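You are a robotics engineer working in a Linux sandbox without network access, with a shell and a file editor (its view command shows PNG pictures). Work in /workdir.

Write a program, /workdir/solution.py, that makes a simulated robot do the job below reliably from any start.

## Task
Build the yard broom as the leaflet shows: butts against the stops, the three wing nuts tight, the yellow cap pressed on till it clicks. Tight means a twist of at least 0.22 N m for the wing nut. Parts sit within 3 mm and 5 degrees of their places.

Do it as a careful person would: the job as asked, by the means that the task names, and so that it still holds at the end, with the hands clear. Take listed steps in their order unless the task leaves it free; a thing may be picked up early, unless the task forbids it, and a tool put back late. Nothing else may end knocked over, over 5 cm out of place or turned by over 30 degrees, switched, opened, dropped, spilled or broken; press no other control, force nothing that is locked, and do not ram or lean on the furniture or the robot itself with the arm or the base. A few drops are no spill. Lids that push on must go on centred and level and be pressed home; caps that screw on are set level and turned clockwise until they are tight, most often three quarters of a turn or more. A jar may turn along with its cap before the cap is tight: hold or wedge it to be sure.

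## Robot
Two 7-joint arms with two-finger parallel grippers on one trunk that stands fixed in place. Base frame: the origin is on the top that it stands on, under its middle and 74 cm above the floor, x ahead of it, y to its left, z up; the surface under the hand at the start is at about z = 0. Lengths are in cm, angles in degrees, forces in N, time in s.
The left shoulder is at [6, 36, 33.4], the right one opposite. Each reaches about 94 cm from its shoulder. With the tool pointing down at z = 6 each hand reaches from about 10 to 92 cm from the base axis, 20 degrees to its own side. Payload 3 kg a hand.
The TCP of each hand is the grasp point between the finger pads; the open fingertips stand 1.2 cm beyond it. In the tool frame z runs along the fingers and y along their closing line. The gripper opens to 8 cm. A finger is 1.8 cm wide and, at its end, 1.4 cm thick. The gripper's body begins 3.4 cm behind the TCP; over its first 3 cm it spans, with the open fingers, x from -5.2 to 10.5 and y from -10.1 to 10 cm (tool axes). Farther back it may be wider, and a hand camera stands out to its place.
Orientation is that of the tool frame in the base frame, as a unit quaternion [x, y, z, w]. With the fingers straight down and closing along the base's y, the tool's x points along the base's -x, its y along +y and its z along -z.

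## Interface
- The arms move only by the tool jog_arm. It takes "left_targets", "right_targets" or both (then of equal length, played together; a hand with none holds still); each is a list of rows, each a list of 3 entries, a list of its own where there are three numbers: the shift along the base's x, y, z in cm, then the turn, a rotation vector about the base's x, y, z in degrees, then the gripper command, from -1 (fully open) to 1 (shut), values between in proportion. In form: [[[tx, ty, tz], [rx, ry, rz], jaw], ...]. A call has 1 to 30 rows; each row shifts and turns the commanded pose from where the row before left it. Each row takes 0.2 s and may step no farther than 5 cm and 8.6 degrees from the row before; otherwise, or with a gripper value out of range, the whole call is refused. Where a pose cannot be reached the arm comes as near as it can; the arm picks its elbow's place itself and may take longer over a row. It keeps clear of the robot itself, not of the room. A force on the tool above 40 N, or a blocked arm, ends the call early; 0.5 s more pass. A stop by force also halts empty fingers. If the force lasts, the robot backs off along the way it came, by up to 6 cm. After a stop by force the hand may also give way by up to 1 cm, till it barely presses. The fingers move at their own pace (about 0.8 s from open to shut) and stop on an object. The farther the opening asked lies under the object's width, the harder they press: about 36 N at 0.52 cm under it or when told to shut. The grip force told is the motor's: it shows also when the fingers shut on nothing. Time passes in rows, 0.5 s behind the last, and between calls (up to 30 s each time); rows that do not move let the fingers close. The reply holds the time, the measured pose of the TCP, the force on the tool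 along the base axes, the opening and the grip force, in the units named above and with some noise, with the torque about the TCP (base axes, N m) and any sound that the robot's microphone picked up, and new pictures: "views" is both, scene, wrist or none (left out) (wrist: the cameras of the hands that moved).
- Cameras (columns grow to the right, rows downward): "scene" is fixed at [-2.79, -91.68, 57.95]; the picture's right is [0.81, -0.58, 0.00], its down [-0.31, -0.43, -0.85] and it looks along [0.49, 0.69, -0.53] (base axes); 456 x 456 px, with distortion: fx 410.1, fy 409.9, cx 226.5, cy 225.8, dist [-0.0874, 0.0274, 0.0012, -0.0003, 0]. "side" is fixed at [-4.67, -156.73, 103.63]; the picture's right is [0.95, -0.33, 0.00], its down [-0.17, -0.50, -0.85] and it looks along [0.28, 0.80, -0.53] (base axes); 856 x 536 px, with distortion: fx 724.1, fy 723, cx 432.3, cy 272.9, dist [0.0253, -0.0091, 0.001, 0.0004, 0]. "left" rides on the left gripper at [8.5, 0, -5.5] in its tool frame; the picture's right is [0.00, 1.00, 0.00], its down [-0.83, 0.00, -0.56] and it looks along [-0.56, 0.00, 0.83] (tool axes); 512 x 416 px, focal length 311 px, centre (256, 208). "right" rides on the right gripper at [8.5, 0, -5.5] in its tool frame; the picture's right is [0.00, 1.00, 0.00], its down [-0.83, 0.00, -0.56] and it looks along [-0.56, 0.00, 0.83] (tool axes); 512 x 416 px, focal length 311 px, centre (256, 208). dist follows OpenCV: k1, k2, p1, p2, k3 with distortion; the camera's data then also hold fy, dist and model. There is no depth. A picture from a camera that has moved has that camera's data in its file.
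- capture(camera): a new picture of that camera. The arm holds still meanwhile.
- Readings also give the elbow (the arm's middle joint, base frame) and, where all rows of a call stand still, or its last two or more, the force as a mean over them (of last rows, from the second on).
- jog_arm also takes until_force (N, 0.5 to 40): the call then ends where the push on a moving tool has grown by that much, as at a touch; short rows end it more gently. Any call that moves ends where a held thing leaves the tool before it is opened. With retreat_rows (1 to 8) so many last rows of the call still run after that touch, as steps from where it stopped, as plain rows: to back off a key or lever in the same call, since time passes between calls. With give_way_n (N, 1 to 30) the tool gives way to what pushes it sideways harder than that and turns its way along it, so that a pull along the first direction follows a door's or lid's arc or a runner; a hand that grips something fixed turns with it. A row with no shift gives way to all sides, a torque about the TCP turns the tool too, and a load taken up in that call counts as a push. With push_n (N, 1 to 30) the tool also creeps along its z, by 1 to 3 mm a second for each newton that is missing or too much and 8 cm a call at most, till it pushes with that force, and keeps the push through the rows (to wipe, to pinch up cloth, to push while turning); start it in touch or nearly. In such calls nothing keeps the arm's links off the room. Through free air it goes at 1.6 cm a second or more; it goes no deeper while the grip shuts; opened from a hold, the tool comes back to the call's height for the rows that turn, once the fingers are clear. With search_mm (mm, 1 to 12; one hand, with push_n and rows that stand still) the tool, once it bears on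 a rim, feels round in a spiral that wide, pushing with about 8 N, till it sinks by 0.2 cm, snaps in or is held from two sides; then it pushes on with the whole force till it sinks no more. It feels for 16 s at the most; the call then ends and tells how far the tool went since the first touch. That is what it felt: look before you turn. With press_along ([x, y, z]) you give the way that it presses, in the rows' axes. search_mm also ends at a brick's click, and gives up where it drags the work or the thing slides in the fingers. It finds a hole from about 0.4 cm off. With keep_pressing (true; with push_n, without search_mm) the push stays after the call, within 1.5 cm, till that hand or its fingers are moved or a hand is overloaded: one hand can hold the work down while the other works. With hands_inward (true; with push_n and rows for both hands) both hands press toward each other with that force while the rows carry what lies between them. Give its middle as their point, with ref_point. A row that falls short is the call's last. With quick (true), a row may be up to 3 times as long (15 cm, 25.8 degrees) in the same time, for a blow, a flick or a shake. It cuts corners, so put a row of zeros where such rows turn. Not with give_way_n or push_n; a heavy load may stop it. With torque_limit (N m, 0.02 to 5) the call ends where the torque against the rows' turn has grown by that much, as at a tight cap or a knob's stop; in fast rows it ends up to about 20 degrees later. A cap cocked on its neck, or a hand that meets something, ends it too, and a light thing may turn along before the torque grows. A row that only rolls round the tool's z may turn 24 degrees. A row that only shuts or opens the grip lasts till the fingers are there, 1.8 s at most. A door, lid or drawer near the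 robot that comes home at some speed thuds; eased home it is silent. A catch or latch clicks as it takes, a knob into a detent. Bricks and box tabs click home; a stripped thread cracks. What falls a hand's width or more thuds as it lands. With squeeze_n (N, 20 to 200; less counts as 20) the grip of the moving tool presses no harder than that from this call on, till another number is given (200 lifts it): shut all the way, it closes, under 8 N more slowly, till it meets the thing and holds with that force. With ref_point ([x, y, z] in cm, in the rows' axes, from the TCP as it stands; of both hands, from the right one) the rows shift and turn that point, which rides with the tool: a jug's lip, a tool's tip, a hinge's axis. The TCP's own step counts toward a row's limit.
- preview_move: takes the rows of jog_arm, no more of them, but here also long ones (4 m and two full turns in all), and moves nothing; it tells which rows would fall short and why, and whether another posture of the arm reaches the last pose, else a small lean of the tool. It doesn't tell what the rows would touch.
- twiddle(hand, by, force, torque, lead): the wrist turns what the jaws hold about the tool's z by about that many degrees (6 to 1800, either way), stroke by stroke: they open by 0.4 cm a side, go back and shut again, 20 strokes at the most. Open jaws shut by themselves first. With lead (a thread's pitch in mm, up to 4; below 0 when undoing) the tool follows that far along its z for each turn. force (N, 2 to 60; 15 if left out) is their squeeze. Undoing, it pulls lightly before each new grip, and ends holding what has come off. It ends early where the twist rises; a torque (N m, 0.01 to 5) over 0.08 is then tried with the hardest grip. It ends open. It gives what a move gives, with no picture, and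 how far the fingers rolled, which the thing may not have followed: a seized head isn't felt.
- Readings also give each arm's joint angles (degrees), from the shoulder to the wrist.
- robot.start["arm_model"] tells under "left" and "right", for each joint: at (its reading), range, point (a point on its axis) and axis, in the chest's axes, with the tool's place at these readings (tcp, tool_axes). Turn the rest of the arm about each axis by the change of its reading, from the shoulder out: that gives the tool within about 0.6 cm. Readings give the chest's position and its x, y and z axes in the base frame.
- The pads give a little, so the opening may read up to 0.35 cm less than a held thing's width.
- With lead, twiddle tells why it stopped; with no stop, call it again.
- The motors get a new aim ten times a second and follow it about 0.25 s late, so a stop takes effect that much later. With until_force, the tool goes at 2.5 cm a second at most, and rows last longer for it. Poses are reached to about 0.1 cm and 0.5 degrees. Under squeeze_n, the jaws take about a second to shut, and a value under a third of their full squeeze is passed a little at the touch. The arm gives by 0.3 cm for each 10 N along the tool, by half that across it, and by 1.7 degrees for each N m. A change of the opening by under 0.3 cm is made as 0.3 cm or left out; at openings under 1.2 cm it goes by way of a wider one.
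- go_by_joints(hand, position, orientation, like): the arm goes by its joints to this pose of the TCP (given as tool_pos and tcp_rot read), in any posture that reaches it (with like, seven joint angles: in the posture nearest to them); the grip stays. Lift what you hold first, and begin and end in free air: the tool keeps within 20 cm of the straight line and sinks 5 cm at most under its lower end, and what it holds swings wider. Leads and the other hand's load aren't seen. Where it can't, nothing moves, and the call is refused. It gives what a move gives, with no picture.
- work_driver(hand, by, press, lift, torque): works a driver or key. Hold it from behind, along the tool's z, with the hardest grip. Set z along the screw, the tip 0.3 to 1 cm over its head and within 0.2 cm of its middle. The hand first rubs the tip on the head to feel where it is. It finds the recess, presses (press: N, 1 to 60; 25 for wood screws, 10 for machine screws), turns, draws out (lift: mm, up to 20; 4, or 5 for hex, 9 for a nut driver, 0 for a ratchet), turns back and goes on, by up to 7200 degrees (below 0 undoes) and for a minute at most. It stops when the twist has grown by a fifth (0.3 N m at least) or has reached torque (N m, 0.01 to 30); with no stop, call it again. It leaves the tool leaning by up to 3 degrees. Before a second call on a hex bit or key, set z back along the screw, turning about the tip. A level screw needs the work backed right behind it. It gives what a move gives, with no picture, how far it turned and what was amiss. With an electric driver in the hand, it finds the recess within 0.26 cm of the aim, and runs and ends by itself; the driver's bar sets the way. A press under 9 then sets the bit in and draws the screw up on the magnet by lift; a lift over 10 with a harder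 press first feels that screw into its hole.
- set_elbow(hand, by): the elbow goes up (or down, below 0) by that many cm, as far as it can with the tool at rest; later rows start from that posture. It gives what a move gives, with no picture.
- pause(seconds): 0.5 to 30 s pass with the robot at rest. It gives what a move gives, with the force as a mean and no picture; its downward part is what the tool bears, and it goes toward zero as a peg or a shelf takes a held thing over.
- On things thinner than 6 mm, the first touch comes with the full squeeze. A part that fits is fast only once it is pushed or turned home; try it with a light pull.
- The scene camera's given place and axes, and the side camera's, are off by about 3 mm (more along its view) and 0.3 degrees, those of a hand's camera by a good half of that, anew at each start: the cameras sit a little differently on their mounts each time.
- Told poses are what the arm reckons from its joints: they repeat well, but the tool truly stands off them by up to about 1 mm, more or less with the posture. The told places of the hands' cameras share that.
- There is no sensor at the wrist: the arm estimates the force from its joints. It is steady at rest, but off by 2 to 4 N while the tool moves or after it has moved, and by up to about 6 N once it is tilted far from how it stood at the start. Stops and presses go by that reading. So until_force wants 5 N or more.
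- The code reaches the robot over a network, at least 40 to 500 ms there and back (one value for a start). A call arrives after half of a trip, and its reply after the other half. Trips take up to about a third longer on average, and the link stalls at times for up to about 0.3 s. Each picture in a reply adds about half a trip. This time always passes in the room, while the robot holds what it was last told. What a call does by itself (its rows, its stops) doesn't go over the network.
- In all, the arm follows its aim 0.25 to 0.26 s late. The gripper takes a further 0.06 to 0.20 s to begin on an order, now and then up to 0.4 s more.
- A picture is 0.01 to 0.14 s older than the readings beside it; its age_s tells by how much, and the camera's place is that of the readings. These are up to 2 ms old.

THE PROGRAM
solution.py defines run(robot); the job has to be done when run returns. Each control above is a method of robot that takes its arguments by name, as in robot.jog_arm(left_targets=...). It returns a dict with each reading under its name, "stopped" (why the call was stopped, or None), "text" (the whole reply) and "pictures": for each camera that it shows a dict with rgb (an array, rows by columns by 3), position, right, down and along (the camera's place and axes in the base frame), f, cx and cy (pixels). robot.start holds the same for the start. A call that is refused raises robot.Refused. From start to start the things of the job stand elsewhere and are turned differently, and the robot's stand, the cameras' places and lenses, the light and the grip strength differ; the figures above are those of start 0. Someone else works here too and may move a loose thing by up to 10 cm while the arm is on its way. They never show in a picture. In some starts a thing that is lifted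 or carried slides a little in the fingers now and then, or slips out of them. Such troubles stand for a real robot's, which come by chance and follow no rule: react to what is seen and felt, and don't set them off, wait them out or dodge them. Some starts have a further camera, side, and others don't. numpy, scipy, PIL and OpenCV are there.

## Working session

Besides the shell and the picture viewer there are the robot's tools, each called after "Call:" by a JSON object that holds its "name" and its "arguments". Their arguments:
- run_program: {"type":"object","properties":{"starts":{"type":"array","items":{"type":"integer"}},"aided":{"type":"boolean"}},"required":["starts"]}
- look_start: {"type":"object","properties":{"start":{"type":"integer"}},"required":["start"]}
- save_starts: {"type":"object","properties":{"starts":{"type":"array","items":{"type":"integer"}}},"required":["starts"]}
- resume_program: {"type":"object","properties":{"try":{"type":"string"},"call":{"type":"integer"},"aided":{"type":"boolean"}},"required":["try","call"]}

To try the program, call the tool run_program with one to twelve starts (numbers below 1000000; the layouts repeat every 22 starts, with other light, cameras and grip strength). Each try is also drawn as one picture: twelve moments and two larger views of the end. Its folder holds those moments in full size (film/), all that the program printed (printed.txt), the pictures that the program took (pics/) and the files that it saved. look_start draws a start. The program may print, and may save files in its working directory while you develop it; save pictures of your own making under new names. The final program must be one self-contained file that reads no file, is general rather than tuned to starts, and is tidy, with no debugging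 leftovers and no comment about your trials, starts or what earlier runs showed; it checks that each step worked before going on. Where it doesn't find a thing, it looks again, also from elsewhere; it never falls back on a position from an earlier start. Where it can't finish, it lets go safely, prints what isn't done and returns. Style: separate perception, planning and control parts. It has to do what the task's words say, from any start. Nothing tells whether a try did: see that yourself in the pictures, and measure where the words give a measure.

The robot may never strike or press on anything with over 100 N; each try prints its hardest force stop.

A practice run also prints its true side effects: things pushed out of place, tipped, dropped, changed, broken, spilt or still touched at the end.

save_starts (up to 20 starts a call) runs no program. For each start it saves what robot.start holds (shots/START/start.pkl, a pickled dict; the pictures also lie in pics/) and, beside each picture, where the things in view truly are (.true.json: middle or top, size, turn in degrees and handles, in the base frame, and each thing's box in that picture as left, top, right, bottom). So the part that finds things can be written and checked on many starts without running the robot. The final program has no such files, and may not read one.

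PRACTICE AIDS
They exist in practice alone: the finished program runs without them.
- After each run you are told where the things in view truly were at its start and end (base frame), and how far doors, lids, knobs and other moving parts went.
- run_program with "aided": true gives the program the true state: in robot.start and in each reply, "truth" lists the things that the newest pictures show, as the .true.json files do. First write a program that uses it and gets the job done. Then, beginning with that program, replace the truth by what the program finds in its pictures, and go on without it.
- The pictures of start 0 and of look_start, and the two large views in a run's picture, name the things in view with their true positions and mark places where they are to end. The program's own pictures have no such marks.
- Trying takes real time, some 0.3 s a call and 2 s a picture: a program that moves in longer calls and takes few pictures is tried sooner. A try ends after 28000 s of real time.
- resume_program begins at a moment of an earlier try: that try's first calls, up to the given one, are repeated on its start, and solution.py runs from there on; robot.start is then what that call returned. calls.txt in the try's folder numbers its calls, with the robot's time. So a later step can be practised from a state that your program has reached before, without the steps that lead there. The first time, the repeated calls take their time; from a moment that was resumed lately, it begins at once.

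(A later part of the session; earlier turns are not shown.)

```bash
cd /workdir && ls && ls dev src && cat src/p50* && cat src/p60*
```

```text
build.py
dev
montage.py
pics
runs
shots
solution.py
src
start0
t1.py
tmp
truths.py
dev:
__pycache__
ba.py
ba2.py
ba3.py
ba4.py
ba5.py
ba_shell.py
corr0.pkl
e1.py
e10.py
e2.py
e3.py
e4.py
e5.py
e6.py
e7.py
e8.py
e9.py
ed.py
explib.py
full.py
hooks.py
last.py
lg.sh
mosaic.py
prog.py
refits.py
show.py
stock.py
t.py
tl.py
tr.py
vis.py
x1.py
x2.py

src:
p00_head.py
p10_shapes.py
p20_view.py
p30_find.py
p40_plan.py
p50_control.py
p60_handle.py
p70_job.py


# ======================================================================================
# Control
# ======================================================================================

class Hand:
    """One arm with its gripper and its camera. It keeps the last readings and knows its load."""

    def __init__(self, robot, arm):
        self.robot, self.arm, self.side = robot, arm, arm.side
        self.camera = Camera()
        self.bias = np.zeros(3)
        self.opening = 8.0
        self.load = self.held = self.seen = self.grasp = self.source = None
        self.clicked = False
        self.read(robot.start)

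    def read(self, reply):
        mine = {key[len(self.side) + 1:]: value for key, value in reply.items() if key.startswith(self.side)}
        self.tool = Pose(mine["tool_pos"] + self.bias, Rotation.from_quat(mine["tcp_rot"]).as_matrix())
        self.width, self.force, self.moment = mine["width"], np.array(mine["wrist_force"]), np.array(mine["moment"])
        self.stopped, self.reply = reply["stopped"], reply
        self.clicked |= "click" in str(reply.get("heard"))
        if self.load:
            self.load.pose = self.tool @ self.held

    @property
    def stance(self):
        return self.arm.stance(self.tool)

    def path(self, stances, step=4.5, angle=8.0):
        """The stances, a row apart, that lead from where the tool is through these."""
        path = [self.stance]
        for stance in stances:
            path.extend(between(path[-1], stance, step, angle))
        return path[1:]

    def rows(self, stances, step=4.9, angle=8.5):
        poses = [stance_pose(stance) for stance in [self.stance, *self.path(stances, step, angle)]]
        return [self.row(b.p - a.p, turn_vector(b.R @ a.R.T)) for a, b in zip(poses, poses[1:])]

    def row(self, shift=(0, 0, 0), spin=(0, 0, 0)):
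        return [[float(x) for x in shift], [float(x) for x in spin], float(np.clip(1 - self.opening / 4, -1, 1))]

    def jog(self, rows, **options):
        self.read(self.robot.jog_arm(**{self.side + "_targets": rows}, **options))
        if self.load and "left the tool" in str(self.stopped):
            raise Trouble(f"the {self.load.kind.name} slipped out of the fingers")

    def reaches(self, stances):
        """Ask the robot whether the arm gets through these stances."""
        reply = self.robot.preview_move(**{self.side + "_targets": self.rows(stances, 40.0, 40.0)[:30]})
        return not reply.get(self.side + " hand would fall short")

    def square(self):
        """The elbow drifts sideways as the arm moves about; bring it back while the tool stays."""
        joints, elbow = self.reply[self.side + "_joint angles"], self.reply[self.side + "_elbow"]
        if abs(joints[2]) > (3 if elbow[1] > self.arm.wall - 19 else 22) and self.tool.p[2] > 7.0:
            with contextlib.suppress(self.robot.Refused):
                self.read(self.robot.go_by_joints(
                    hand=self.side, position=self.reply[self.side + "_tool_pos"],
                    orientation=self.reply[self.side + "_tcp_rot"],
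                    like=[float(angle) for angle in self.arm.squared(self.stance, joints)]))

    def move(self, *stances, step=4.5):
        """Go a short way through free air."""
        self.jog(self.rows(stances, step)[:30])
        if self.stopped or np.linalg.norm(stances[-1][:3] - self.tool.p) > 1.0:
            raise Trouble(f"the {self.side} arm was held up: {self.stopped or 'out of reach'}")

    def follow(self, route, step):
        """Go a long way; beside a wall in short legs, so that the elbow cannot drift into it."""
        path, size = self.path(route, step), 3 if self.arm.cramped else 26
        for first in range(0, len(path), size):
            self.square()
            self.move(*path[first:first + size], step=4.9)
        self.square()

    def settle(self, stance, within=0.12, points=((0, 0, 0),)):
        """Bring these points of the tool right over their places at a stance.

        The joints stick in small steps, so the tool is lifted a little and comes down anew till it is there.
        """
        goal = stance_pose(stance)
        for attempt in range(16):
            if np.linalg.norm((goal(points) - self.tool(points)) * (1, 1, 0.3), axis=1).max() < within + 0.003 * attempt:
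                return
            self.jog([self.row(goal.p - self.tool.p + 0.8 * EZ, turn_vector(goal.R @ self.tool.R.T)), self.row()]
                     + [self.row(-drop * EZ) for drop in (0.4, 0.25, 0.15)])

    def push(self, shift, force, step):
        """Shift the tool slowly, and at last more slowly, till it pushes with this force; tell whether it came to that."""
        length = np.linalg.norm(shift)
        slow = min(length, 0.6)
        counts = (int(np.clip(np.ceil((length - slow) / step), 0, 24)), int(np.clip(np.ceil(slow / min(step, 0.15)), 1, 6)))
        self.jog([self.row(unit(shift) * part / count) for part, count in zip((length - slow, slow), counts)
                  for _ in range(count)], until_force=force)
        return bool(self.stopped)

    def feel(self, shift, force=6.0, step=0.3):
        """Shift the tool till something is met; tell whether it was. The force reading wavers, so a touch must repeat."""
        goal, met = self.tool.p + shift, np.inf
        for _ in range(4):
            left = (goal - self.tool.p) @ unit(shift)
            if not self.push(left * unit(shift), force, step if met == np.inf else 0.15):
                return False
            left = (goal - self.tool.p) @ unit(shift)
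            if left < 0.15 or met - left < 0.15:
                break
            met = left
        return True

    def sink(self, height, force=6.0, step=0.3):
        return self.feel((height - self.tool.p[2]) * EZ, force, step)

    def stroke(self, step, **options):
        """Turn the upright tool clockwise about itself, as far as the wrist goes with ease; tell whether it was stopped."""
        angle = min(self.arm.mid_yaw(self.tool.p) - 90 - self.stance[3], -step)
        count = int(np.ceil(-angle / step - 0.1))
        self.jog([self.row(spin=angle / count * EZ)] * count, **options)
        return bool(self.stopped)

    def open(self, opening):
        self.opening, self.load = opening, None
        self.jog([self.row()])

    def shut(self):
        self.opening = 0.0
        self.jog([self.row()])

    def hold(self, thing, held):
        self.load, self.held = thing, held
        thing.pose = self.tool @ held

    def placing(self, pose):
        """The stance that puts the load at this pose."""
        return self.arm.stance(pose @ self.held.inv())

    def grips(self, width):
        return -0.55 < self.width - width < 0.35

    def withdraw(self):
        """Straight up from among the things, then back along the tool."""
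        up = raised(self.stance, LIFT)
        self.move(up, backed(up, HOVER - LIFT), step=2.5)

    def picture(self):
        self.jog([self.row()], views="wrist")
        return self.reply["pictures"][self.side]

    def look(self):
        """Take a picture, and from now on count the tool's place as that picture does."""
        view = View(self.picture(), self.camera, self.width)
        self.bias += view.tool.p - self.tool.p
        self.read(self.reply)
        return view


class Handler:
    """Finds, takes, carries and sets down things with both hands, and checks each of these."""

    def __init__(self, robot):
        start = robot.start
        arms = [Arm(side, start["arm_model"][side], start["chest position"]) for side in ("left", "right")]
        self.robot, self.hands, self.shop = robot, [Hand(robot, arm) for arm in arms], Workshop(arms)
        self.together = False

    def hand(self, arm):
        return self.hands[self.shop.arms.index(arm)]

    def other(self, hand):
        return self.hands[1 - self.hands.index(hand)]

    def travel(self, hand, goal, then=()):
        """Bring a hand to a stance by a clear route, from which it can also go on through those of then."""
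        load = moved(hand.held, balls(hand.load.kind.solids)) if hand.load else None
        other = self.other(hand)
        routes = self.shop.routes(hand.arm, hand.stance, goal, hand.opening, load, self.shop.obstacles(hand.load),
                                  other.arm.barrier(other.stance))
        for route in itertools.islice(routes, 8):
            if hand.reaches([*route, *then]):
                hand.follow(route, 3.5 if hand.load else 4.8)
                return
        self.shop.refused.append((hand.arm, [goal, *then][-1]))
        raise NoWay(f"the {hand.side} hand has no clear way")

    def park(self, hand):
        if np.linalg.norm(hand.tool.p - hand.arm.parking[:3]) > 2.0:
            self.travel(hand, hand.arm.parking)

    def bring(self, hand, goal, then=()):
        """Travel, with the other hand out of the way unless the two work together."""
        if not self.together:
            self.park(self.other(hand))
        self.travel(hand, goal, then)

    def bring_to_any(self, hand, goals):
        for goal in goals:
            with contextlib.suppress(NoWay):
                return self.bring(hand, goal)
        raise NoWay(f"the {hand.side} hand has no clear way")

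    def survey(self, tour):
        """Pictures of the table from high up, as near these places as the arms get, with the cameras calibrated."""
        pictures = {hand: [] for hand in self.hands}
        for side, x, y, pitch, roll in tour:
            hand = self.hands[side]
            with contextlib.suppress(Trouble):
                hand.follow([np.array([x, y, 36, 0, pitch, roll], float)], 4.8)
            if pitch < -20:
                pictures[hand].append(hand.picture())
        for hand in self.hands:
            calibrate(hand.camera, pictures[hand], hand.width)
        return [View(picture, hand.camera, hand.width) for hand in self.hands for picture in pictures[hand]]

    def look_down(self, point, height, hand=None):
        """A view from as nearly over a point, and at this height, as can be had: by this hand, or else by either."""
        for z, shift in itertools.product(sorted({height, 22, 28}, key=lambda z: abs(z - height)), (0, -5, 5, -9)):
            eye = np.array([point[0] + shift, point[1], z])
            for each in [hand] if hand else sorted(self.hands, key=lambda h: abs(np.linalg.norm(eye - h.arm.shoulder) - 48)):
                each.opening = 8.0
                with contextlib.suppress(NoWay):
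                    self.bring_to_any(each, self.shop.viewpoints(each.arm, eye, each.stance)[:3])
                    return each.look()
        raise NoWay("no hand can look there")

    def sightings(self, kind, views, examined, near=None):
        """The poses at which these views show things of a kind that are not yet accounted for.

        Washers and nuts show only as specks from afar, so each new speck gets a close look, the nearest first.
        """
        shop = self.shop
        if kind not in SMALL_PARTS:
            yield from (pose for pose in kind.find(views) if shop.is_new(kind, pose))
            return
        spots = find_specks(views, shop.vacant) + find_blots(views, shop.one(COVER).pose)
        for spot in spots if near is None else sorted(spots, key=lambda spot: np.linalg.norm(spot - near)):
            if shop.is_new(kind, Pose(spot)) and all(np.linalg.norm((spot - other)[:2]) > 2.0 for other in examined):
                examined.append(spot)
                with contextlib.suppress(NoWay):
                    view = self.look_down(spot, 17)
                    fits = [kind.find(spot, floor, [view]) for floor in shop.floors(spot)]
                    log('speck', spot, [(fp(fit.pose), round(fit.share, 2)) for fit in fits])
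                    yield from (pose for pose in good(fits, 0.6 if kind is WASHER else 0.5)[:1] if shop.is_new(kind, pose))

    def search(self, kind, near):
        """Look for a thing: over a place, round about that, and then all over the table."""
        about = [near + 12 * level(yaw) for yaw in (90, 270, 0, 180)]
        far = sorted(self.shop.lookouts(), key=lambda spot: np.linalg.norm(spot - near[:2]))
        views, examined = [], []
        for point, height in [(near, 24)] * (kind in SMALL_PARTS) + [(point, 36) for point in [near, *about, *far]]:
            with contextlib.suppress(NoWay):
                views.append(self.look_down(point, height))
                for pose in self.sightings(kind, views[-3:], examined, near):
                    log('found', kind.name, fp(pose))
                    return pose
        raise Trouble(f"a {kind.name} is not to be found")

    def gauge(self, thing):
        """Measure, from two sides, the height and the tilt of a thing that lies on top of others."""
        aside = 6 * (thing.pose.R[:, 0] + thing.pose.R[:, 1])
        with contextlib.suppress(NoWay):
            views = [self.look_down(thing.middle + side * aside, 28) for side in (1, -1)]
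            fit = fit_fallen(thing.kind.shape, thing.pose, views, middle_of(thing.kind))
            log('gauged', fp(thing.pose), '->', fp(fit.pose), round(fit.share, 2))
            if fit.share > 0.35:
                thing.pose = fit.pose

    def find_again(self, thing):
        """Find a thing that is lost. It may lie on top of others, or have fallen into a seat."""
        shop, kind = self.shop, thing.kind
        thing.pose, thing.seat, thing.lost = kind.rest(thing.pose), None, True
        pose = self.search(kind, thing.middle)
        if kind is GRIP and pose.R[:, 0] @ thing.pose.R[:, 0] < 0 and not is_upright(pose, 0):
            pose = half_turned(pose, GRIP_LENGTH)
        thing.pose = pose
        if (kind not in (*SMALL_PARTS, CAP) and not is_upright(pose, 0)
                and (lowest(thing.body) > 0.3 or not is_level(pose) or shop.obstacles(thing).near(thing.body, -0.2))):
            self.gauge(thing)
        thing.seat, thing.lost = shop.seat_at(kind, thing.pose), False
        if thing.seat:
            thing.pose = shop.site @ thing.seat
        else:
            thing.home, thing.half_turns = False, 0

    def refit(self, thing, view):
        """Correct a thing's pose from a close view; tell whether it is still there."""
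        fit = fit_again(thing.kind, thing.pose, self.shop.floor(thing.middle), view)
        log('refit', thing.kind.name, fp(thing.pose), '->', fp(fit.pose), round(fit.share, 2), round(fit.ends, 2))
        there = fit.share > 0.45 and (thing.kind is not HANDLE or thing.seat or fit.ends > 0.2)
        if there:
            thing.pose = fit.pose
        return there

    def top_view(self, hand, thing):
        """A view of a thing from where the hand is or, if that is too slanting to measure by, from above."""
        if unit((hand.tool @ CAMERA_MOUNT).p - thing.middle)[2] < 0.6 and not is_upright(thing.pose, 0):
            with contextlib.suppress(NoWay):
                return self.look_down(thing.middle, 17, hand)
        return hand.look()

    def confirm(self, thing, view):
        if not self.refit(thing, view):
            thing.lost = True
            raise Trouble(f"the {thing.kind.name} is not where it was")

    def reach_for(self, hand, thing, grasp):
        """Look at a thing from close by, and bring the fingers down to their place on it."""
        hand.opening, before = grasp.opening, thing.pose
        goal = hand.arm.stance(thing.pose @ grasp.tool)
        self.bring(hand, backed(goal, HOVER, grasp.peek), [backed(goal, HOVER), goal])
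        if grasp.opening:
            self.confirm(thing, self.top_view(hand, thing) if abs(goal[4]) > 15 else hand.look())
        if thing.pose.R[:, 2] @ before.R[:, 2] < 0.97 or not thing.seat and not self.shop.allows(
                hand.arm, thing.pose @ grasp.tool, grasp.opening, self.shop.obstacles(thing)):
            raise Trouble(f"the {thing.kind.name} does not lie as it did")
        hand.opening, goal = grasp.opening, hand.arm.stance(thing.pose @ grasp.tool)
        along = stance_axes(goal)[:, 2]
        if abs(goal[4] - hand.stance[4]) > 5 or abs(goal[3] - hand.stance[3]) > 10:
            self.travel(hand, backed(goal, HOVER), [goal])
        hand.move(backed(goal, HOVER), backed(goal, LIFT))
        hand.settle(backed(goal, LIFT), 0.06 if thing.kind in SMALL_PARTS else 0.12)
        depth = hand.tool.p[2] - goal[2] + grasp.touch * (0.4 if grasp.opening else 1.0)
        if hand.feel(along * depth / -along[2], 8.0, 0.5) and hand.tool.p[2] > goal[2] + (0.3 if grasp.opening else 1.0):
            self.fail_at(hand, thing, f"the fingers met something over the {thing.kind.name}")

    def fail_at(self, hand, thing, message):
        """Give up this way of getting at a thing, and have the thing looked for anew."""
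        self.shop.refused.append((hand.arm, hand.stance))
        thing.lost = not thing.seat
        raise Trouble(message)

    def seize(self, hand, thing, grasp):
        self.reach_for(hand, thing, grasp)
        hand.shut()
        log('width', hand.width, 'expected', grasp.width)
        if not hand.grips(grasp.width):
            self.fail_at(hand, thing, f"the fingers missed the {thing.kind.name}")

    def take(self, way):
        thing, hand, grasp = way.thing, self.hand(way.arm), way.grasp
        self.seize(hand, thing, grasp)
        hand.grasp, hand.source = grasp, thing.pose
        off = (hand.tool.inv() @ thing.pose @ grasp.tool).p
        hand.hold(thing, grasp.tool.inv().shifted(off * (1, 0, 1)))
        hand.seen = hand.held
        if thing.kind is BUNDLE and grasp.peek:
            hand.seen = self.see_load(hand)
        hand.withdraw()
        return hand

    def see_load(self, hand):
        """How the load sits in the fingers, by the hand's camera."""
        kind = hand.load.kind
        slack = (0.5, 0.05, 0.15, {HANDLE.name: 8, COVER.name: 2}.get(kind.name, 0.3), 1.0 if kind is BUNDLE else 3.0, 0.5)
        view = hand.look()
        fit = max((fit_pose(kind.shape, hand.load.pose.shifted(shift * hand.tool.R[:, 0]), [view], slack,
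                            (9, 6, 4, 3, 2, 1.5), hand.tool) for shift in (0, 0.25, -0.25, 0.5, -0.5, 0.8, -0.8)),
                  key=lambda fit: fit.share - 0.25 * np.linalg.norm((hand.tool @ hand.seen).p - fit.pose.p))
        held = hand.tool.inv() @ fit.pose
        change = held @ hand.held.inv()
        log('in hand', kind.name, change.p, turn_vector(change.R), round(fit.share, 2), round(fit.ends, 2))
        if fit.share < 0.3 or not hand.grips(hand.grasp.width):
            raise Trouble(f"the {kind.name} is not in the fingers as it was taken")
        return held

    def check_load(self, hand):
        """Allow for what the load has slid in the fingers; tell by how much it has turned.

        Small parts are measured better before they are taken, so there only a clear slip counts.
        """
        seen = self.see_load(hand)
        change = seen @ hand.seen.inv()
        turned = np.linalg.norm(turn_vector(change.R))
        if hand.load.kind not in SMALL_PARTS or np.linalg.norm(seen.p - hand.seen.p) > 0.18 or turned > 4.0:
            hand.seen = seen
            hand.hold(hand.load, change @ hand.held)
        return turned

    def set_down(self, hand, target, resting):
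        """Let the load go at a target, and see whether it has come to rest as foreseen."""
        thing, goal = hand.load, hand.arm.stance(target @ hand.grasp.tool)
        self.bring(hand, backed(raised(goal, LIFT), HOVER - LIFT), [goal])
        hand.move(raised(goal, LIFT), raised(goal, 1.5), step=2.5)
        hand.sink(goal[2])
        hand.open(hand.grasp.opening)
        thing.pose = resting
        hand.move(backed(hand.stance, LIFT), backed(hand.stance, HOVER), step=2.5)
        if not self.refit(thing, self.top_view(hand, thing)):
            self.find_again(thing)

    def drag(self, way):
        """Pull a thing along under the shut fingers, and see where it has got to."""
        thing, hand, shift = way.thing, self.hand(way.arm), way.target.p - way.thing.pose.p
        self.reach_for(hand, thing, way.grasp)
        self.shop.refused.append((hand.arm, hand.stance))
        thing.pose, thing.lost = way.target, True
        hand.jog([hand.row(shift / 15)] * 15, push_n=6)
        hand.withdraw()
        self.find_again(thing)

    def transfer(self, way):
        if way.grasp.opening:
            self.set_down(self.take(way), way.target, way.thing.kind.rest(way.target))
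        else:
            self.drag(way)

    def free_hands(self):
        """Put back what the hands hold, unless it is in its seat, and draw them off."""
        self.together = False
        for hand in self.hands:
            hand.jog([hand.row()])
            if hand.load and (hand.load.seat or not hand.grips(hand.grasp.width)):
                hand.load.lost, hand.load = not hand.load.seat, None
            if not hand.load and hand.opening < hand.width + 0.3:
                hand.open(min(hand.width + 1.2, 8.0))
            if hand.tool.p[2] < 12:
                hand.withdraw()
        for hand in self.hands:
            if hand.load:
                self.set_down(hand, hand.source, hand.source)

    def find_broom(self):
        """Look for the broom's head round where it was."""
        head = self.shop.head()
        view = self.look_down(head.middle, 36)
        poses = [head.pose @ Pose.flat(0, 0, 0, yaw) for yaw in range(-21, 22, 3)]
        head.pose, = search_pose(head.kind.shape, poses, [view], level_shifts(10.5, 0.3), 2.5)
        self.sight_broom(view)

    def sight_broom(self, view):
        head = self.shop.head()
        self.confirm(head, view)
        self.shop.set_site(rests_level(0)(head.pose))

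    def recover(self):
        """Free the hands and find what was lost. Parts that are fast in the broom are found with it."""
        self.free_hands()
        fast = [t for t in self.shop.parts if t.lost and t.seat and t.kind not in (BUNDLE, *SMALL_PARTS)]
        if fast and self.shop.fitted(BUNDLE):
            self.find_broom()
            for thing in fast:
                thing.lost = False
        for thing in self.shop.parts:
            if thing.lost:
                self.find_again(thing)

    def stand_down(self):
        """Leave nothing in the hands, and take them out of the way. What cannot be put back is lowered where it is."""
        with contextlib.suppress(Trouble, self.robot.Refused):
            self.free_hands()
        for hand in self.hands:
            with contextlib.suppress(Trouble, self.robot.Refused):
                if hand.load:
                    hand.sink(hand.tool.p[2] - lowest(hand.load.body))
                    hand.open(hand.grasp.opening)
                    hand.withdraw()
                if hand.arm.parking is not None:
                    self.park(hand)
```

```bash
cd /workdir && cat src/p70* && cat dev/full.py dev/hooks.py
```

```text
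# ======================================================================================
# The job
# ======================================================================================

# Half turns that bring a started nut near its washer, and the twists (N m) of the rounds of tightening.
RUN_DOWN, TWISTS = 9, (0.45, 0.6, 0.6, 0.6)
# The pushes that are tried in turn on a part that is not yet home.
PRESSES = (22, 30, 37)


class Job(Handler):
    """The steps of the leaflet."""

    def __init__(self, robot):
        super().__init__(robot)
        self.butts_home = self.tight = False

    def take_stock(self):
        """Find the fixtures and all the parts."""
        shop, views = self.shop, []
        left, right = (hand.tool.p[1] for hand in self.hands)
        for shift in (0, -5, 4):
            views += self.survey(survey_tour(left, right, shift))
            trays, leaflets, bundles = find_trays(views), find_leaflets(views), find_bundles(views)
            if trays and leaflets and len(bundles) > 4:
                break
        else:
            raise Trouble("the work place is not to be recognised")
        shop.furnish(trays[0], leaflets[0], find_wall(views, trays[0].p[1] + 35),
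                     np.median([pose(BUNDLE_LENGTH * EX)[1] for pose in bundles]))
        shop.parts += [Thing(WASHER, trays[0] @ Pose(rest)) for rest in WASHERS_ON_TRAY]
        for kind, count, _ in sorted(STEPS, key=lambda step: step[0] is NUT):
            for pose in itertools.islice(self.sightings(kind, views, []), count - len(shop.all(kind))):
                shop.parts.append(Thing(kind, pose))
            while len(shop.all(kind)) < count:
                shop.parts.append(Thing(kind, self.search(kind, trays[0].p)))
        for t in shop.parts + shop.fixtures: log('stock', t.kind.name, fp(t.pose))
        dump_shop(shop)
        shop.choose_site()

    def place_shell(self, way):
        self.transfer(way)
        shell = way.thing
        off = self.shop.site.inv() @ shell.pose
        if np.linalg.norm(off.p) > 1.0 or abs(off.yaw) > 3.0:
            raise Trouble("the shell is not where the broom is to be built")
        shell.seat = way.seat
        self.shop.set_site(shell.pose)

    def butt_gaps(self, hand=None):
        """How far each bundle in the shell is from its stop. One that two looks miss in its groove counts as lost."""
        astray, gaps = self.shop.fitted(BUNDLE), {}
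        for x, height in ((-2.5, 22), (-5, 19)):
            view = self.look_down(self.shop.site(x * EX), height, hand)
            self.sight_broom(view)
            gaps.update({bundle: butt_gap(bundle.pose, view) for bundle in astray})
            log('SEATS', [None if o is None else round(float(o), 2) for o in gaps.values()])
            astray = [bundle for bundle in astray if gaps[bundle] is None]
            if not astray:
                return list(gaps.values())
        for bundle in astray:
            bundle.lost = True
        raise Trouble("a bundle does not lie in its groove")

    def lay_bundle(self, way):
        """Drop a bundle into its groove, a little short of the stop; the fingers stay above its neighbours."""
        hand = self.take(way)
        release = way.target @ Pose((0.5, 0, 0.95), turn(-3 * EY))
        self.bring(hand, raised(hand.placing(release), 5))
        self.check_load(hand)
        hand.move(raised(hand.placing(release), 1.5))
        hand.settle(raised(hand.placing(release), 1.5))
        hand.sink(hand.placing(release)[2], step=0.5)
        self.leave(hand, way, hand.width + 0.9)
        self.butts_home = False
        self.butt_gaps(hand)

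    def leave(self, hand, way, opening):
        """Let a thing go in its seat."""
        hand.open(opening)
        way.thing.seat, way.thing.pose = way.seat, self.shop.site @ way.seat
        hand.withdraw()

    def close_gaps(self):
        """Slide the shell under the bundles till all the butts are against the stops."""
        shop, shell, hand = self.shop, self.shop.one(SHELL), None
        for _ in range(3):
            gap = max(self.butt_gaps(hand))
            if gap < 0.15:
                self.butts_home = True
                return
            picks = shop.picks(shell, shell.pose, without=[thing for thing in shop.parts if thing.seat])
            if not picks:
                break
            arm, grasp = min(picks, key=lambda pick: pick[1].cost)
            hand = self.hand(arm)
            self.seize(hand, shell, grasp)
            start = hand.tool.p
            hand.feel(-(gap + 0.3) * shell.pose.R[:, 0], 15, 0.2)
            hand.open(grasp.opening)
            shop.set_site(shell.pose.shifted((hand.tool.p - start) * (1, 1, 0)))
            hand.withdraw()
        raise Trouble("the butts do not come up to the stops")

    def thread(self, way):
        """Put the bar, the handle or the cover on its studs."""
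        shop, thing, seat, hand = self.shop, way.thing, way.seat, self.hand(way.arm)
        studs = {BAR.name: STUDS[:2], HANDLE.name: STUDS[2:], COVER.name: STUDS}[thing.kind.name]
        rise = STUD_TOP - lowest(moved(seat, balls(thing.kind.solids)))
        holes = seat.inv()(studs + (STUD_TOP - rise) * EZ)
        hand.opening = 8.0
        self.bring(hand, raised(way.arm.stance(way.target @ way.grasp.tool), rise + 4))
        self.sight_broom(hand.look())
        self.take(way)

        def over(height):
            return hand.placing((shop.site @ seat).shifted(height * EZ))

        self.bring(hand, over(rise + 2.0))
        self.check_load(hand)
        for _ in range(4):
            hand.move(over(rise + 0.5))
            self.check_load(hand)
            hand.settle(over(rise + 0.35), 0.045, hand.held(holes))
            if not hand.sink(over(rise - 1.0)[2], step=0.15) and self.check_load(hand) < 1.5:
                break
            hand.move(raised(hand.stance, 2.0))
        else:
            raise Trouble(f"the {thing.kind.name} does not go on its studs")
        hand.sink(over(0)[2], step=0.2)
        log('seated', (shop.site.inv() @ thing.pose).p)
        self.leave(hand, way, hand.width + 1.0)
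        if not self.refit(thing, hand.look()) or not lies_at(thing.kind, thing.pose, shop.site @ seat):
            thing.seat, thing.lost = None, True
            raise Trouble(f"the {thing.kind.name} does not sit on its studs")
        log('off', fp((shop.site @ seat).inv() @ thing.pose))
        thing.pose = shop.site @ seat

    def sight_stud(self, hand, seat, yaw):
        """Where a stud stands, as this hand sees it from straight above, and that view. Its washer marks it best."""
        shop = self.shop
        self.bring_to_any(hand, [backed(np.r_[shop.site(seat.p)[:2], STUD_TOP, yaw + spin, 0, 0], 6.0, -6.3)
                                 for spin in (0, -45, 45, -90, -135, -180)])
        view = hand.look()
        self.sight_broom(view)
        ringed = all(np.linalg.norm(free.p - seat.p) > 1.0 for free in shop.free_seats(WASHER))
        point = shop.site(seat.p) if ringed else np.r_[shop.site(seat.p)[:2], STUD_TOP]
        fit = fit_from_above(ring_shape if ringed else stud_shape, point, view)
        log('stud', fit.pose.p - point, round(fit.share, 2), round(fit.ends, 2))
        return (fit.pose.p if fit.share > 0.55 else point)[:2], view

    def start_on_stud(self, way, yaw):
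        """Take a washer or a nut, and slip it over the end of its stud."""
        hand, underside = self.take(way), way.thing.kind.solids[0].low[2]
        for attempt in range(4):
            spot, _ = self.sight_stud(hand, way.seat, yaw)

            def over(height):
                axes = turn(wrap(yaw - hand.stance[3]) * EZ) @ rests_level(0)(hand.load.pose).R
                return hand.placing(Pose((*spot, STUD_TOP - underside + height), axes))

            hand.move(raised(over(1.0), 2.0), over(1.0))
            self.check_load(hand)
            hand.settle(over(0.3), 0.04, [hand.held.p])
            hand.sink(over(-0.9)[2], 7.0, 0.1)
            if hand.tool.p[2] > over(-0.5)[2]:
                hand.jog([hand.row()] * 2, push_n=5, **({"search_mm": 3} if attempt else {}))
            log('depth', hand.tool.p[2] - over(0)[2])
            if hand.tool.p[2] < over(-0.5)[2]:
                return hand
            hand.move(raised(hand.stance, 1.5))
        raise Trouble(f"the {way.thing.kind.name} does not go on its stud")

    def fit_washer(self, way):
        hand, washer = self.start_on_stud(way, way.arm.stance(way.target @ way.grasp.tool)[3]), way.thing
        self.leave(hand, way, way.grasp.opening)
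        fit = fit_from_above(ring_shape, washer.pose.p, hand.look())
        log('ring', fit.pose.p - washer.pose.p, fit.share)
        if fit.share < 0.45 or np.linalg.norm(fit.pose.p - washer.pose.p) > 0.6:
            washer.lost = True
            raise Trouble("the washer does not lie on its stud")

    def grip_nut(self, hand, nut, stance):
        """Shut the fingers on the boss of a nut that is on its stud."""
        hand.move(stance)
        hand.settle(stance, 0.08)
        hand.shut()
        if not hand.grips(2 * BOSS_RADIUS):
            nut.lost = hand.width < 2 * BOSS_RADIUS
            raise Trouble("the fingers missed the wing nut on its stud")

    def come_to_nut(self, hand, nut):
        """Look how a nut stands on its stud, and take it with room for a stroke; tell the stance for that."""
        middle, hand.opening = hand.arm.mid_yaw(nut.pose.p), WING_CLEARANCE
        spot, view = self.sight_stud(hand, nut.seat, middle + 45)
        yaw = middle + 60 + wrap(wing_yaw((*spot, nut.seat.p[2]), view) - middle - 60, 180)
        stance = np.r_[spot, nut.seat.p[2] + NUT_GRIP, yaw, 0, 0]
        self.travel(hand, raised(stance, LIFT + 1), [stance])
        self.grip_nut(hand, nut, stance)
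        return stance

    def swing_back(self, hand, nut, stance):
        """Let the nut go, and take it again half a turn back."""
        hand.opening, hand.load = WING_CLEARANCE, None
        hand.jog([hand.row()] + [hand.row(spin=22.5 * EZ)] * 8)
        self.grip_nut(hand, nut, np.r_[stance[:3], hand.stance[3], 0, 0])

    def fit_nut(self, way):
        hand, nut = self.start_on_stud(way, way.arm.mid_yaw(way.target.p) + 90), way.thing
        nut.seat = way.seat
        log('nut starts at', nut.pose.p[2])
        self.run_down(hand, nut, np.r_[nut.pose.p[:2], nut.seat.p[2] + NUT_GRIP])

    def resume_nut(self, nut):
        hand = self.hand((self.shop.turners(nut.seat) or self.shop.team()[1:])[0])
        self.run_down(hand, nut, self.come_to_nut(hand, nut))

    def run_down(self, hand, nut, stance):
        """Run the nut in the fingers down till just over its washer. Tight before the others are down, it would tip the cover."""
        while not nut.home:
            resists = hand.stroke(15, **({"torque_limit": 0.35} if nut.half_turns else {"push_n": 5}))
            nut.home, nut.half_turns = resists and nut.half_turns > 0 or nut.half_turns >= RUN_DOWN, nut.half_turns + 1
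            if not nut.home:
                self.swing_back(hand, nut, stance)
        hand.open(WING_CLEARANCE)
        nut.pose = self.shop.site @ nut.seat
        hand.withdraw()

    def steady(self, kind):
        """Take hold of the broom by its handle or its cover; tell the hand and its grasp."""
        arm, grasp = self.shop.steadying(kind)
        self.seize(self.hand(arm), self.shop.one(kind), grasp)
        if kind is COVER:
            self.shop.set_site(rests_level(0)(self.shop.one(COVER).pose))
        self.together = True
        return self.hand(arm), grasp

    def turn_tight(self, hand, nut, twist):
        """Turn a nut till it resists with this twist; tell how far the hand turned for that."""
        stance = self.come_to_nut(hand, nut)
        for strokes in range(2 * RUN_DOWN):
            if hand.stroke(7, torque_limit=twist):
                break
            self.swing_back(hand, nut, stance)
        else:
            raise Trouble("a wing nut does not grow tight")
        log('tight after', strokes, stance[3] - hand.stance[3], hand.moment, hand.width, fp(self.shop.site))
        turned = stance[3] - hand.stance[3] + 180 * strokes
        hand.open(WING_CLEARANCE)
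        hand.withdraw()
        return turned

    def tighten(self):
        """Go round the nuts till none gives. The other hand sets the handle straight and stays either side of it, lest the broom turn.

        The fingers slip round a tight nut by some 35 degrees, till they meet its wings.
        """
        shop = self.shop
        fork, grasp = self.steady(HANDLE)
        askew = (shop.site @ HANDLE.seats[0] @ grasp.tool).inv()(fork.tool.p)[1]
        log('askew', askew)
        if abs(askew) > 0.25:
            fork.feel(-askew * fork.tool.R[:, 1], 8.0, 0.15)
        fork.open(fork.width + 0.4)
        nuts = sorted(shop.fitted(NUT), key=lambda nut: -nut.seat.p[0])
        for twist in TWISTS:
            turned = max([self.turn_tight(self.other(fork), nut, twist) for nut in nuts])
            if twist > TWISTS[0] and turned < 70:
                self.tight = True
                return self.free_hands()
        raise Trouble("the wing nuts do not stay tight")

    def sight_spigot(self, view):
        handle = self.shop.one(HANDLE)
        fit = fit_spigot(handle.pose, view)
        log('spigot', fp(handle.pose @ Pose(HANDLE_LENGTH * EX)), '->', fp(fit.pose @ Pose(HANDLE_LENGTH * EX)), round(fit.share, 2), round(fit.ends, 2), 'in head', fp(self.shop.site.inv() @ fit.pose))
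        if fit.share > 0.5:
            self.shop.correct(handle, fit.pose)
        return fit.share > 0.5

    def before_spigot(self, hand, distance, height=0.0):
        """The stance that holds the load in line with the handle, its mouth this far from the handle's end."""
        handle = self.shop.one(HANDLE).pose
        axes = tool_pose((0, 0, 0), handle.yaw).R @ hand.held.R
        axes = swing(axes[:, 0], handle.R[:, 0]) @ axes
        return hand.placing(Pose(handle((HANDLE_LENGTH + distance) * EX) + height * EZ, axes))

    def line_up(self, hand):
        """Bring the mouth of the load just before the handle's end, after seeing both in one picture."""
        for distance, height in ((1.2, 3.5), (2.2, 4.5), (1.2, 5.5)):
            hand.move(self.before_spigot(hand, distance, height))
            if self.sight_spigot(hand.look()):
                break
        self.check_load(hand)
        hand.settle(self.before_spigot(hand, 0.6, 0.6), 0.06, [hand.held.p])
        hand.sink(self.before_spigot(hand, 0.6)[2])

    def push_on(self, way):
        """Push the grip or the cap onto the handle while the other hand holds the head."""
        thing, handle = way.thing, self.shop.one(HANDLE)
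        hand = self.take(way)
        self.bring(hand, self.before_spigot(hand, 1.2, 4.0))
        self.together = True
        self.steady(COVER)

        def depth():
            return HANDLE_LENGTH - handle.pose.inv()(thing.pose.p)[0]

        for _ in range(4):
            self.line_up(hand)
            inward, hand.clicked = -handle.pose.R[:, 0], False
            if hand.feel(1.5 * inward, 8.0, 0.1):
                log('blocked', depth(), hand.reply['text'][-300:]); hand.look()
            if depth() < 0.5:
                hand.jog([hand.row()] * 2, push_n=12, search_mm=3, press_along=inward.tolist())
                log('searched', depth(), hand.reply['text'][-400:]); hand.look()
            if depth() > 0.5:
                break
            hand.move(hand.stance + np.r_[-2.0 * inward, 0, 0, 0])
        else:
            raise Trouble(f"the {thing.kind.name} does not go on the handle")
        thing.seat = way.seat
        length = HANDLE_LENGTH - along_handle(thing.kind)
        for force, beyond in ((10, 0.0), (25, 1.2)) if thing.kind is GRIP else ((12, 0.3),):
            hand.feel((length + beyond - depth()) * inward, force, 0.45 if force < 12 else 0.15)
            log('pushed', force, length - depth(), hand.force, hand.reply.get('heard'))
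        hand.open(way.grasp.opening)
        hand.withdraw()
        self.press_home(hand, thing)

    def way_to_go(self, hand, thing):
        """How far the grip or the cap is from home. The cap hides the handle's end, so it is measured against the grip."""
        handle, grip = self.shop.one(HANDLE), self.shop.one(GRIP)
        view = self.look_down(handle.pose(30 * EX), 20, hand)
        if thing is grip:
            self.sight_spigot(view)
        elif self.refit(grip, view):
            handle.pose = handle.pose.shifted(grip.pose(GRIP_LENGTH * EX) - handle.pose((HANDLE_STEP + GRIP_LENGTH) * EX))
        seat = handle.pose @ Pose(along_handle(thing.kind) * EX)
        fit = fit_on_handle(thing.kind.shape, seat, view)
        log('on handle', thing.kind.name, fp(seat.inv() @ fit.pose), round(fit.share, 2), round(fit.ends, 2))
        if fit.share < 0.4 or np.linalg.norm(seat.inv()(fit.pose.p)[1:]) > 0.7:
            thing.seat, thing.lost = None, True
            raise Trouble(f"the {thing.kind.name} is not on the handle")
        self.shop.correct(thing, fit.pose)
        return seat.inv()(fit.pose.p)[0]

    def press_home(self, hand, thing):
        """Press the grip till it is seen to be home, the cap till it clicks; ever harder, the other hand holding the head."""
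        if not self.together:
            self.steady(COVER)
        for force in (*PRESSES, None):
            left = self.way_to_go(hand, thing)
            thing.home = left < 0.25 if thing.kind is GRIP else hand.clicked
            if thing.home:
                return self.free_hands()
            if force:
                (self.press_grip if thing.kind is GRIP else self.press_cap)(hand, thing, left, force)
        raise Trouble(f"the {thing.kind.name} does not go home")

    def press_grip(self, hand, grip, left, force):
        self.seize(hand, grip, grip_grasps(grip.pose)[0])
        hand.feel(-(left + 1.0) * grip.pose.R[:, 0], force, 0.45)
        hand.open(hand.width + 1.5)
        hand.withdraw()

    def press_cap(self, hand, cap, left, force):
        """The cap would slide in the fingers, so the shut fingers push on its loop."""
        hand.opening, inward = 0.0, -cap.pose.R[:, 0] * (1, 1, 0)
        start = hand.arm.stance(tool_pose((*cap.pose((CAP_LENGTH + 1.5) * EX)[:2], FINGERTIP + 0.6), cap.pose.yaw))
        self.travel(hand, raised(start, LIFT + 1), [start])
        hand.settle(raised(start, LIFT), 0.1)
        if hand.sink(start[2], 8.0, 0.5):
            raise Trouble("the fingers met something behind the cap")
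        hand.push((left + 2.0) * inward, force, 0.1)
        log('pressed', force, hand.tool.p - start[:3], hand.force, hand.reply.get('heard')); hand.look()
        hand.move(start)
        hand.withdraw()

    def advance(self):
        """Do the next thing that the job calls for."""
        shop = self.shop
        if not shop.site:
            return self.take_stock()
        if not shop.loose(BUNDLE) and not self.butts_home:
            return self.close_gaps()
        for thing in self.started():
            return self.resume_nut(thing) if thing.kind is NUT else self.press_home(self.hand(shop.team()[0]), thing)
        if not shop.loose(NUT) and not self.tight:
            return self.tighten()
        way = shop.next_move()
        log('NEXT', way.thing.kind.name, way.arm.side, 'IN' if way.seat else 'aside' if way.grasp.opening else 'DRAG', way.arm.stance(way.thing.pose @ way.grasp.tool), way.arm.stance(way.target @ way.grasp.tool), fp(way.target))
        fit = {SHELL.name: self.place_shell, BUNDLE.name: self.lay_bundle, WASHER.name: self.fit_washer,
               NUT.name: self.fit_nut, GRIP.name: self.push_on, CAP.name: self.push_on}.get(way.thing.kind.name, self.thread)
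        return fit(way) if way.seat else self.transfer(way)

    def recover(self):
        """Whatever went wrong may have jolted the bundles, so they are checked anew while the shell can still be moved."""
        super().recover()
        self.butts_home &= bool(self.shop.fitted(HANDLE))

    def started(self):
        """The parts that are on the broom but have yet to be brought home."""
        return [thing for kind in (NUT, GRIP, CAP) for thing in self.shop.fitted(kind) if not thing.home]

    def progress(self):
        return sum(bool(thing.seat) + thing.home for thing in self.shop.parts) + bool(self.shop.site) + self.butts_home + self.tight

    def undone(self):
        """What remains to be done, in words."""
        counts = [(count - len(self.shop.fitted(kind)), kind.name) for kind, count, _ in STEPS]
        return ([f"{count} {name} to fit" for count, name in counts if count]
                + [f"a {thing.kind.name} to bring home" for thing in self.started()]
                + ["butts to bring to the stops"] * (not self.butts_home) + ["wing nuts to tighten"] * (not self.tight))

    def work(self, until=lambda: False):
        """Go on till the job is done, setting things right after each trouble. Give up where nothing comes of that."""
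        best, steps, troubles, troubled = 0, 0, 0, False
        while self.undone() and not until():
            try:
                if troubled:
                    self.recover()
                troubled = False
                self.advance()
            except (Trouble, self.robot.Refused) as trouble:
                log('TROUBLE', trouble); traceback.print_exc(file=_log)
                troubled, troubles = True, troubles + 1
                if troubles >= MOST_TROUBLES:
                    raise Trouble(str(trouble))
            steps += 1
            if self.progress() > best:
                best, steps, troubles = self.progress(), 0, 0
                self.shop.refused.clear()
                checkpoint(self)
            elif steps > MOST_MOVES / 2:
                raise Trouble("moving things about leads nowhere")


def run(robot):
    job = Job(robot)
    try:
        job.work()
    except Trouble as trouble:
        print(f"Stopped: {trouble}.")
    job.stand_down()
    print(f"Not done: {', '.join(job.undone())}." if job.undone() else "The broom is built.")
_run = run
def run(robot):
    job = Job(Spy(robot))
    guarded(job)
    try: job.stand_down()
    except Exception: traceback.print_exc(file=_log); print('STAND DOWN FAILED')
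    if job.undone(): print(job.undone())
    log('END', job.undone(), 'cpu', round(time.process_time()))


# ---------------- dev hooks (not in the final program) ----------------
import sys, pickle, time, os, traceback
np.set_printoptions(precision=2, suppress=True, linewidth=220)
_log = open('log.txt', 'w', buffering=1)
_out = sys.stdout
def log(*a): print(*a, file=_log)
def fp(p): return f'({p.p[0]:.2f},{p.p[1]:.2f},{p.p[2]:.2f} y{p.yaw:.1f} t{np.degrees(np.arcsin(np.clip(p.R[2,0],-1,1))):.1f},{np.degrees(np.arcsin(np.clip(p.R[2,1],-1,1))):.1f})'
def swivel(r, h):
    sh = np.array([6, 36 if h == 'left' else -36, 33.4]); z = Rotation.from_quat(r[h + '_tcp_rot']).as_matrix()[:, 2]
    hub = np.array(r[h + '_tool_pos']) - 20.7 * z - sh
    return float(np.cross(EZ, unit(hub * (1, 1, 0))) @ (np.array(r[h + '_elbow']) - sh))
class Spy:
    def __init__(s, robot, n0=0): s.r = robot; s.n = n0; s.start = robot.start; s.Refused = robot.Refused
    def __getattr__(s, name):
        f = getattr(s.r, name)
        def call(**kw):
            r = f(**kw); s.n += 1; s.last = r
            hs = [h for h in ('left', 'right') if h + '_targets' in kw or kw.get('hand') == h]
            opts = {k: v for k, v in kw.items() if not k.endswith('_targets')}
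            if name == 'preview_move':
                short = [r.get(h + ' hand would fall short') for h in hs]
                if any(short): log(f'  #{s.n} preview', hs, str(short)[:160])
                return r
            t = ''
            for h in hs:
                q = Rotation.from_matrix(Rotation.from_quat(r[h + '_tcp_rot']).as_matrix() * (-1, 1, -1)).as_euler('ZYX', degrees=True) * (1, -1, 1)
                t += f" {h[0].upper()}{len(kw.get(h + '_targets', []))} {np.array(r[h + '_tool_pos'])} {np.round(q, 1)} F{np.array(r[h + '_wrist_force'])} Mz{r[h + '_moment'][2]} w{r[h + '_width']} e{swivel(r, h):.0f}"
            extra = {k: v for k, v in r.items() if not k.startswith(('left', 'right', 'chest')) and k not in ('text', 'clock', 'pictures', 'stopped', 'truth')}
            log(f"  #{s.n} {r['clock']:.1f}{'' if name == 'jog_arm' else ' ' + name}{t}", opts or '', r['stopped'] or '', extra or '')
            return r
        return call
_views = []
_look = Hand.look
def _spy_look(self):
    v = _look(self); v.n = self.robot.n
    P = dict(self.reply['pictures'][self.side]); P['rgb'] = np.asarray(P['rgb'], np.uint8)
    P.update(hand=self.side, width=self.width, offset=(self.camera.offset.p, self.camera.offset.R), gains=self.camera.gains, truth=self.reply.get('truth'))
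    if SAVE_VIEWS: pickle.dump(P, open(f'v{v.n:04d}.pkl', 'wb'))
    return v
SAVE_VIEWS = True
Hand.look = _spy_look
KINDS = {k.name: k for k in list(globals().values()) if isinstance(k, Kind)}
class _P(pickle.Pickler):
    def persistent_id(s, o):
        if isinstance(o, Kind): return ('kind', o.name)
        if isinstance(o, Spy): return ('robot',)
        if isinstance(o, type) and o.__name__ in globals() and globals()[o.__name__] is o and o.__module__ == Pose.__module__: return ('class', o.__name__)
def save_state(job, name):
    rep = {h: h.reply for h in job.hands}
    for h in job.hands: h.reply = None
    _P(open(f'ck_{name}.pkl', 'wb')).dump(job)
    for h in job.hands: h.reply = rep[h]
    log(f'== checkpoint {name} at call {job.hands[0].robot.n}')
    open('ck.txt', 'a').write(f'{name} {job.hands[0].robot.n}\n')
def load_state(robot, run, name):
    n = [int(l.split()[1]) for l in open(f'/workdir/runs/{run}/ck.txt') if l.split()[0] == name][-1]
    spy = Spy(robot, n)
    class U(pickle.Unpickler):
        def persistent_load(s, pid): return KINDS[pid[1]] if pid[0] == 'kind' else spy if pid[0] == 'robot' else globals()[pid[1]]
    job = U(open(f'/workdir/runs/{run}/ck_{name}.pkl', 'rb')).load()
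    for h in job.hands: h.read(robot.start)
    return job
_survey = Handler.survey
def _spy_survey(self, tour):
    pics = []; _pic = Hand.picture
    def pic(h):
        P = _pic(h); Q = dict(P); Q['rgb'] = np.asarray(Q['rgb'], np.uint8); Q.update(hand=h.side, width=h.width); pics.append(Q); return P
    Hand.picture = pic
    try: return _survey(self, tour)
    finally:
        Hand.picture = _pic
        k0 = len([f for f in os.listdir('.') if f.startswith('sv')])
        for k, Q in enumerate(pics): pickle.dump(Q, open(f'sv{k0 + k}.pkl', 'wb'))
Handler.survey = _spy_survey
def dump_shop(w, name='shop.pkl'):
    pickle.dump(([(t.kind.name, t.pose.p, t.pose.R) for t in w.parts], [(t.kind.name, t.pose.p, t.pose.R) for t in w.fixtures]), open(name, 'wb'))
def checkpoint(job):
    save_state(job, f'p{job.progress():g}'); log('cpu', round(time.process_time()))
def guarded(job, **kw):
    try: job.work(**kw); print('done' if not job.undone() else 'paused')
    except Exception:
        traceback.print_exc(file=_log); print('FAILED', traceback.format_exc()[-250:]); save_state(job, 'fail')
```

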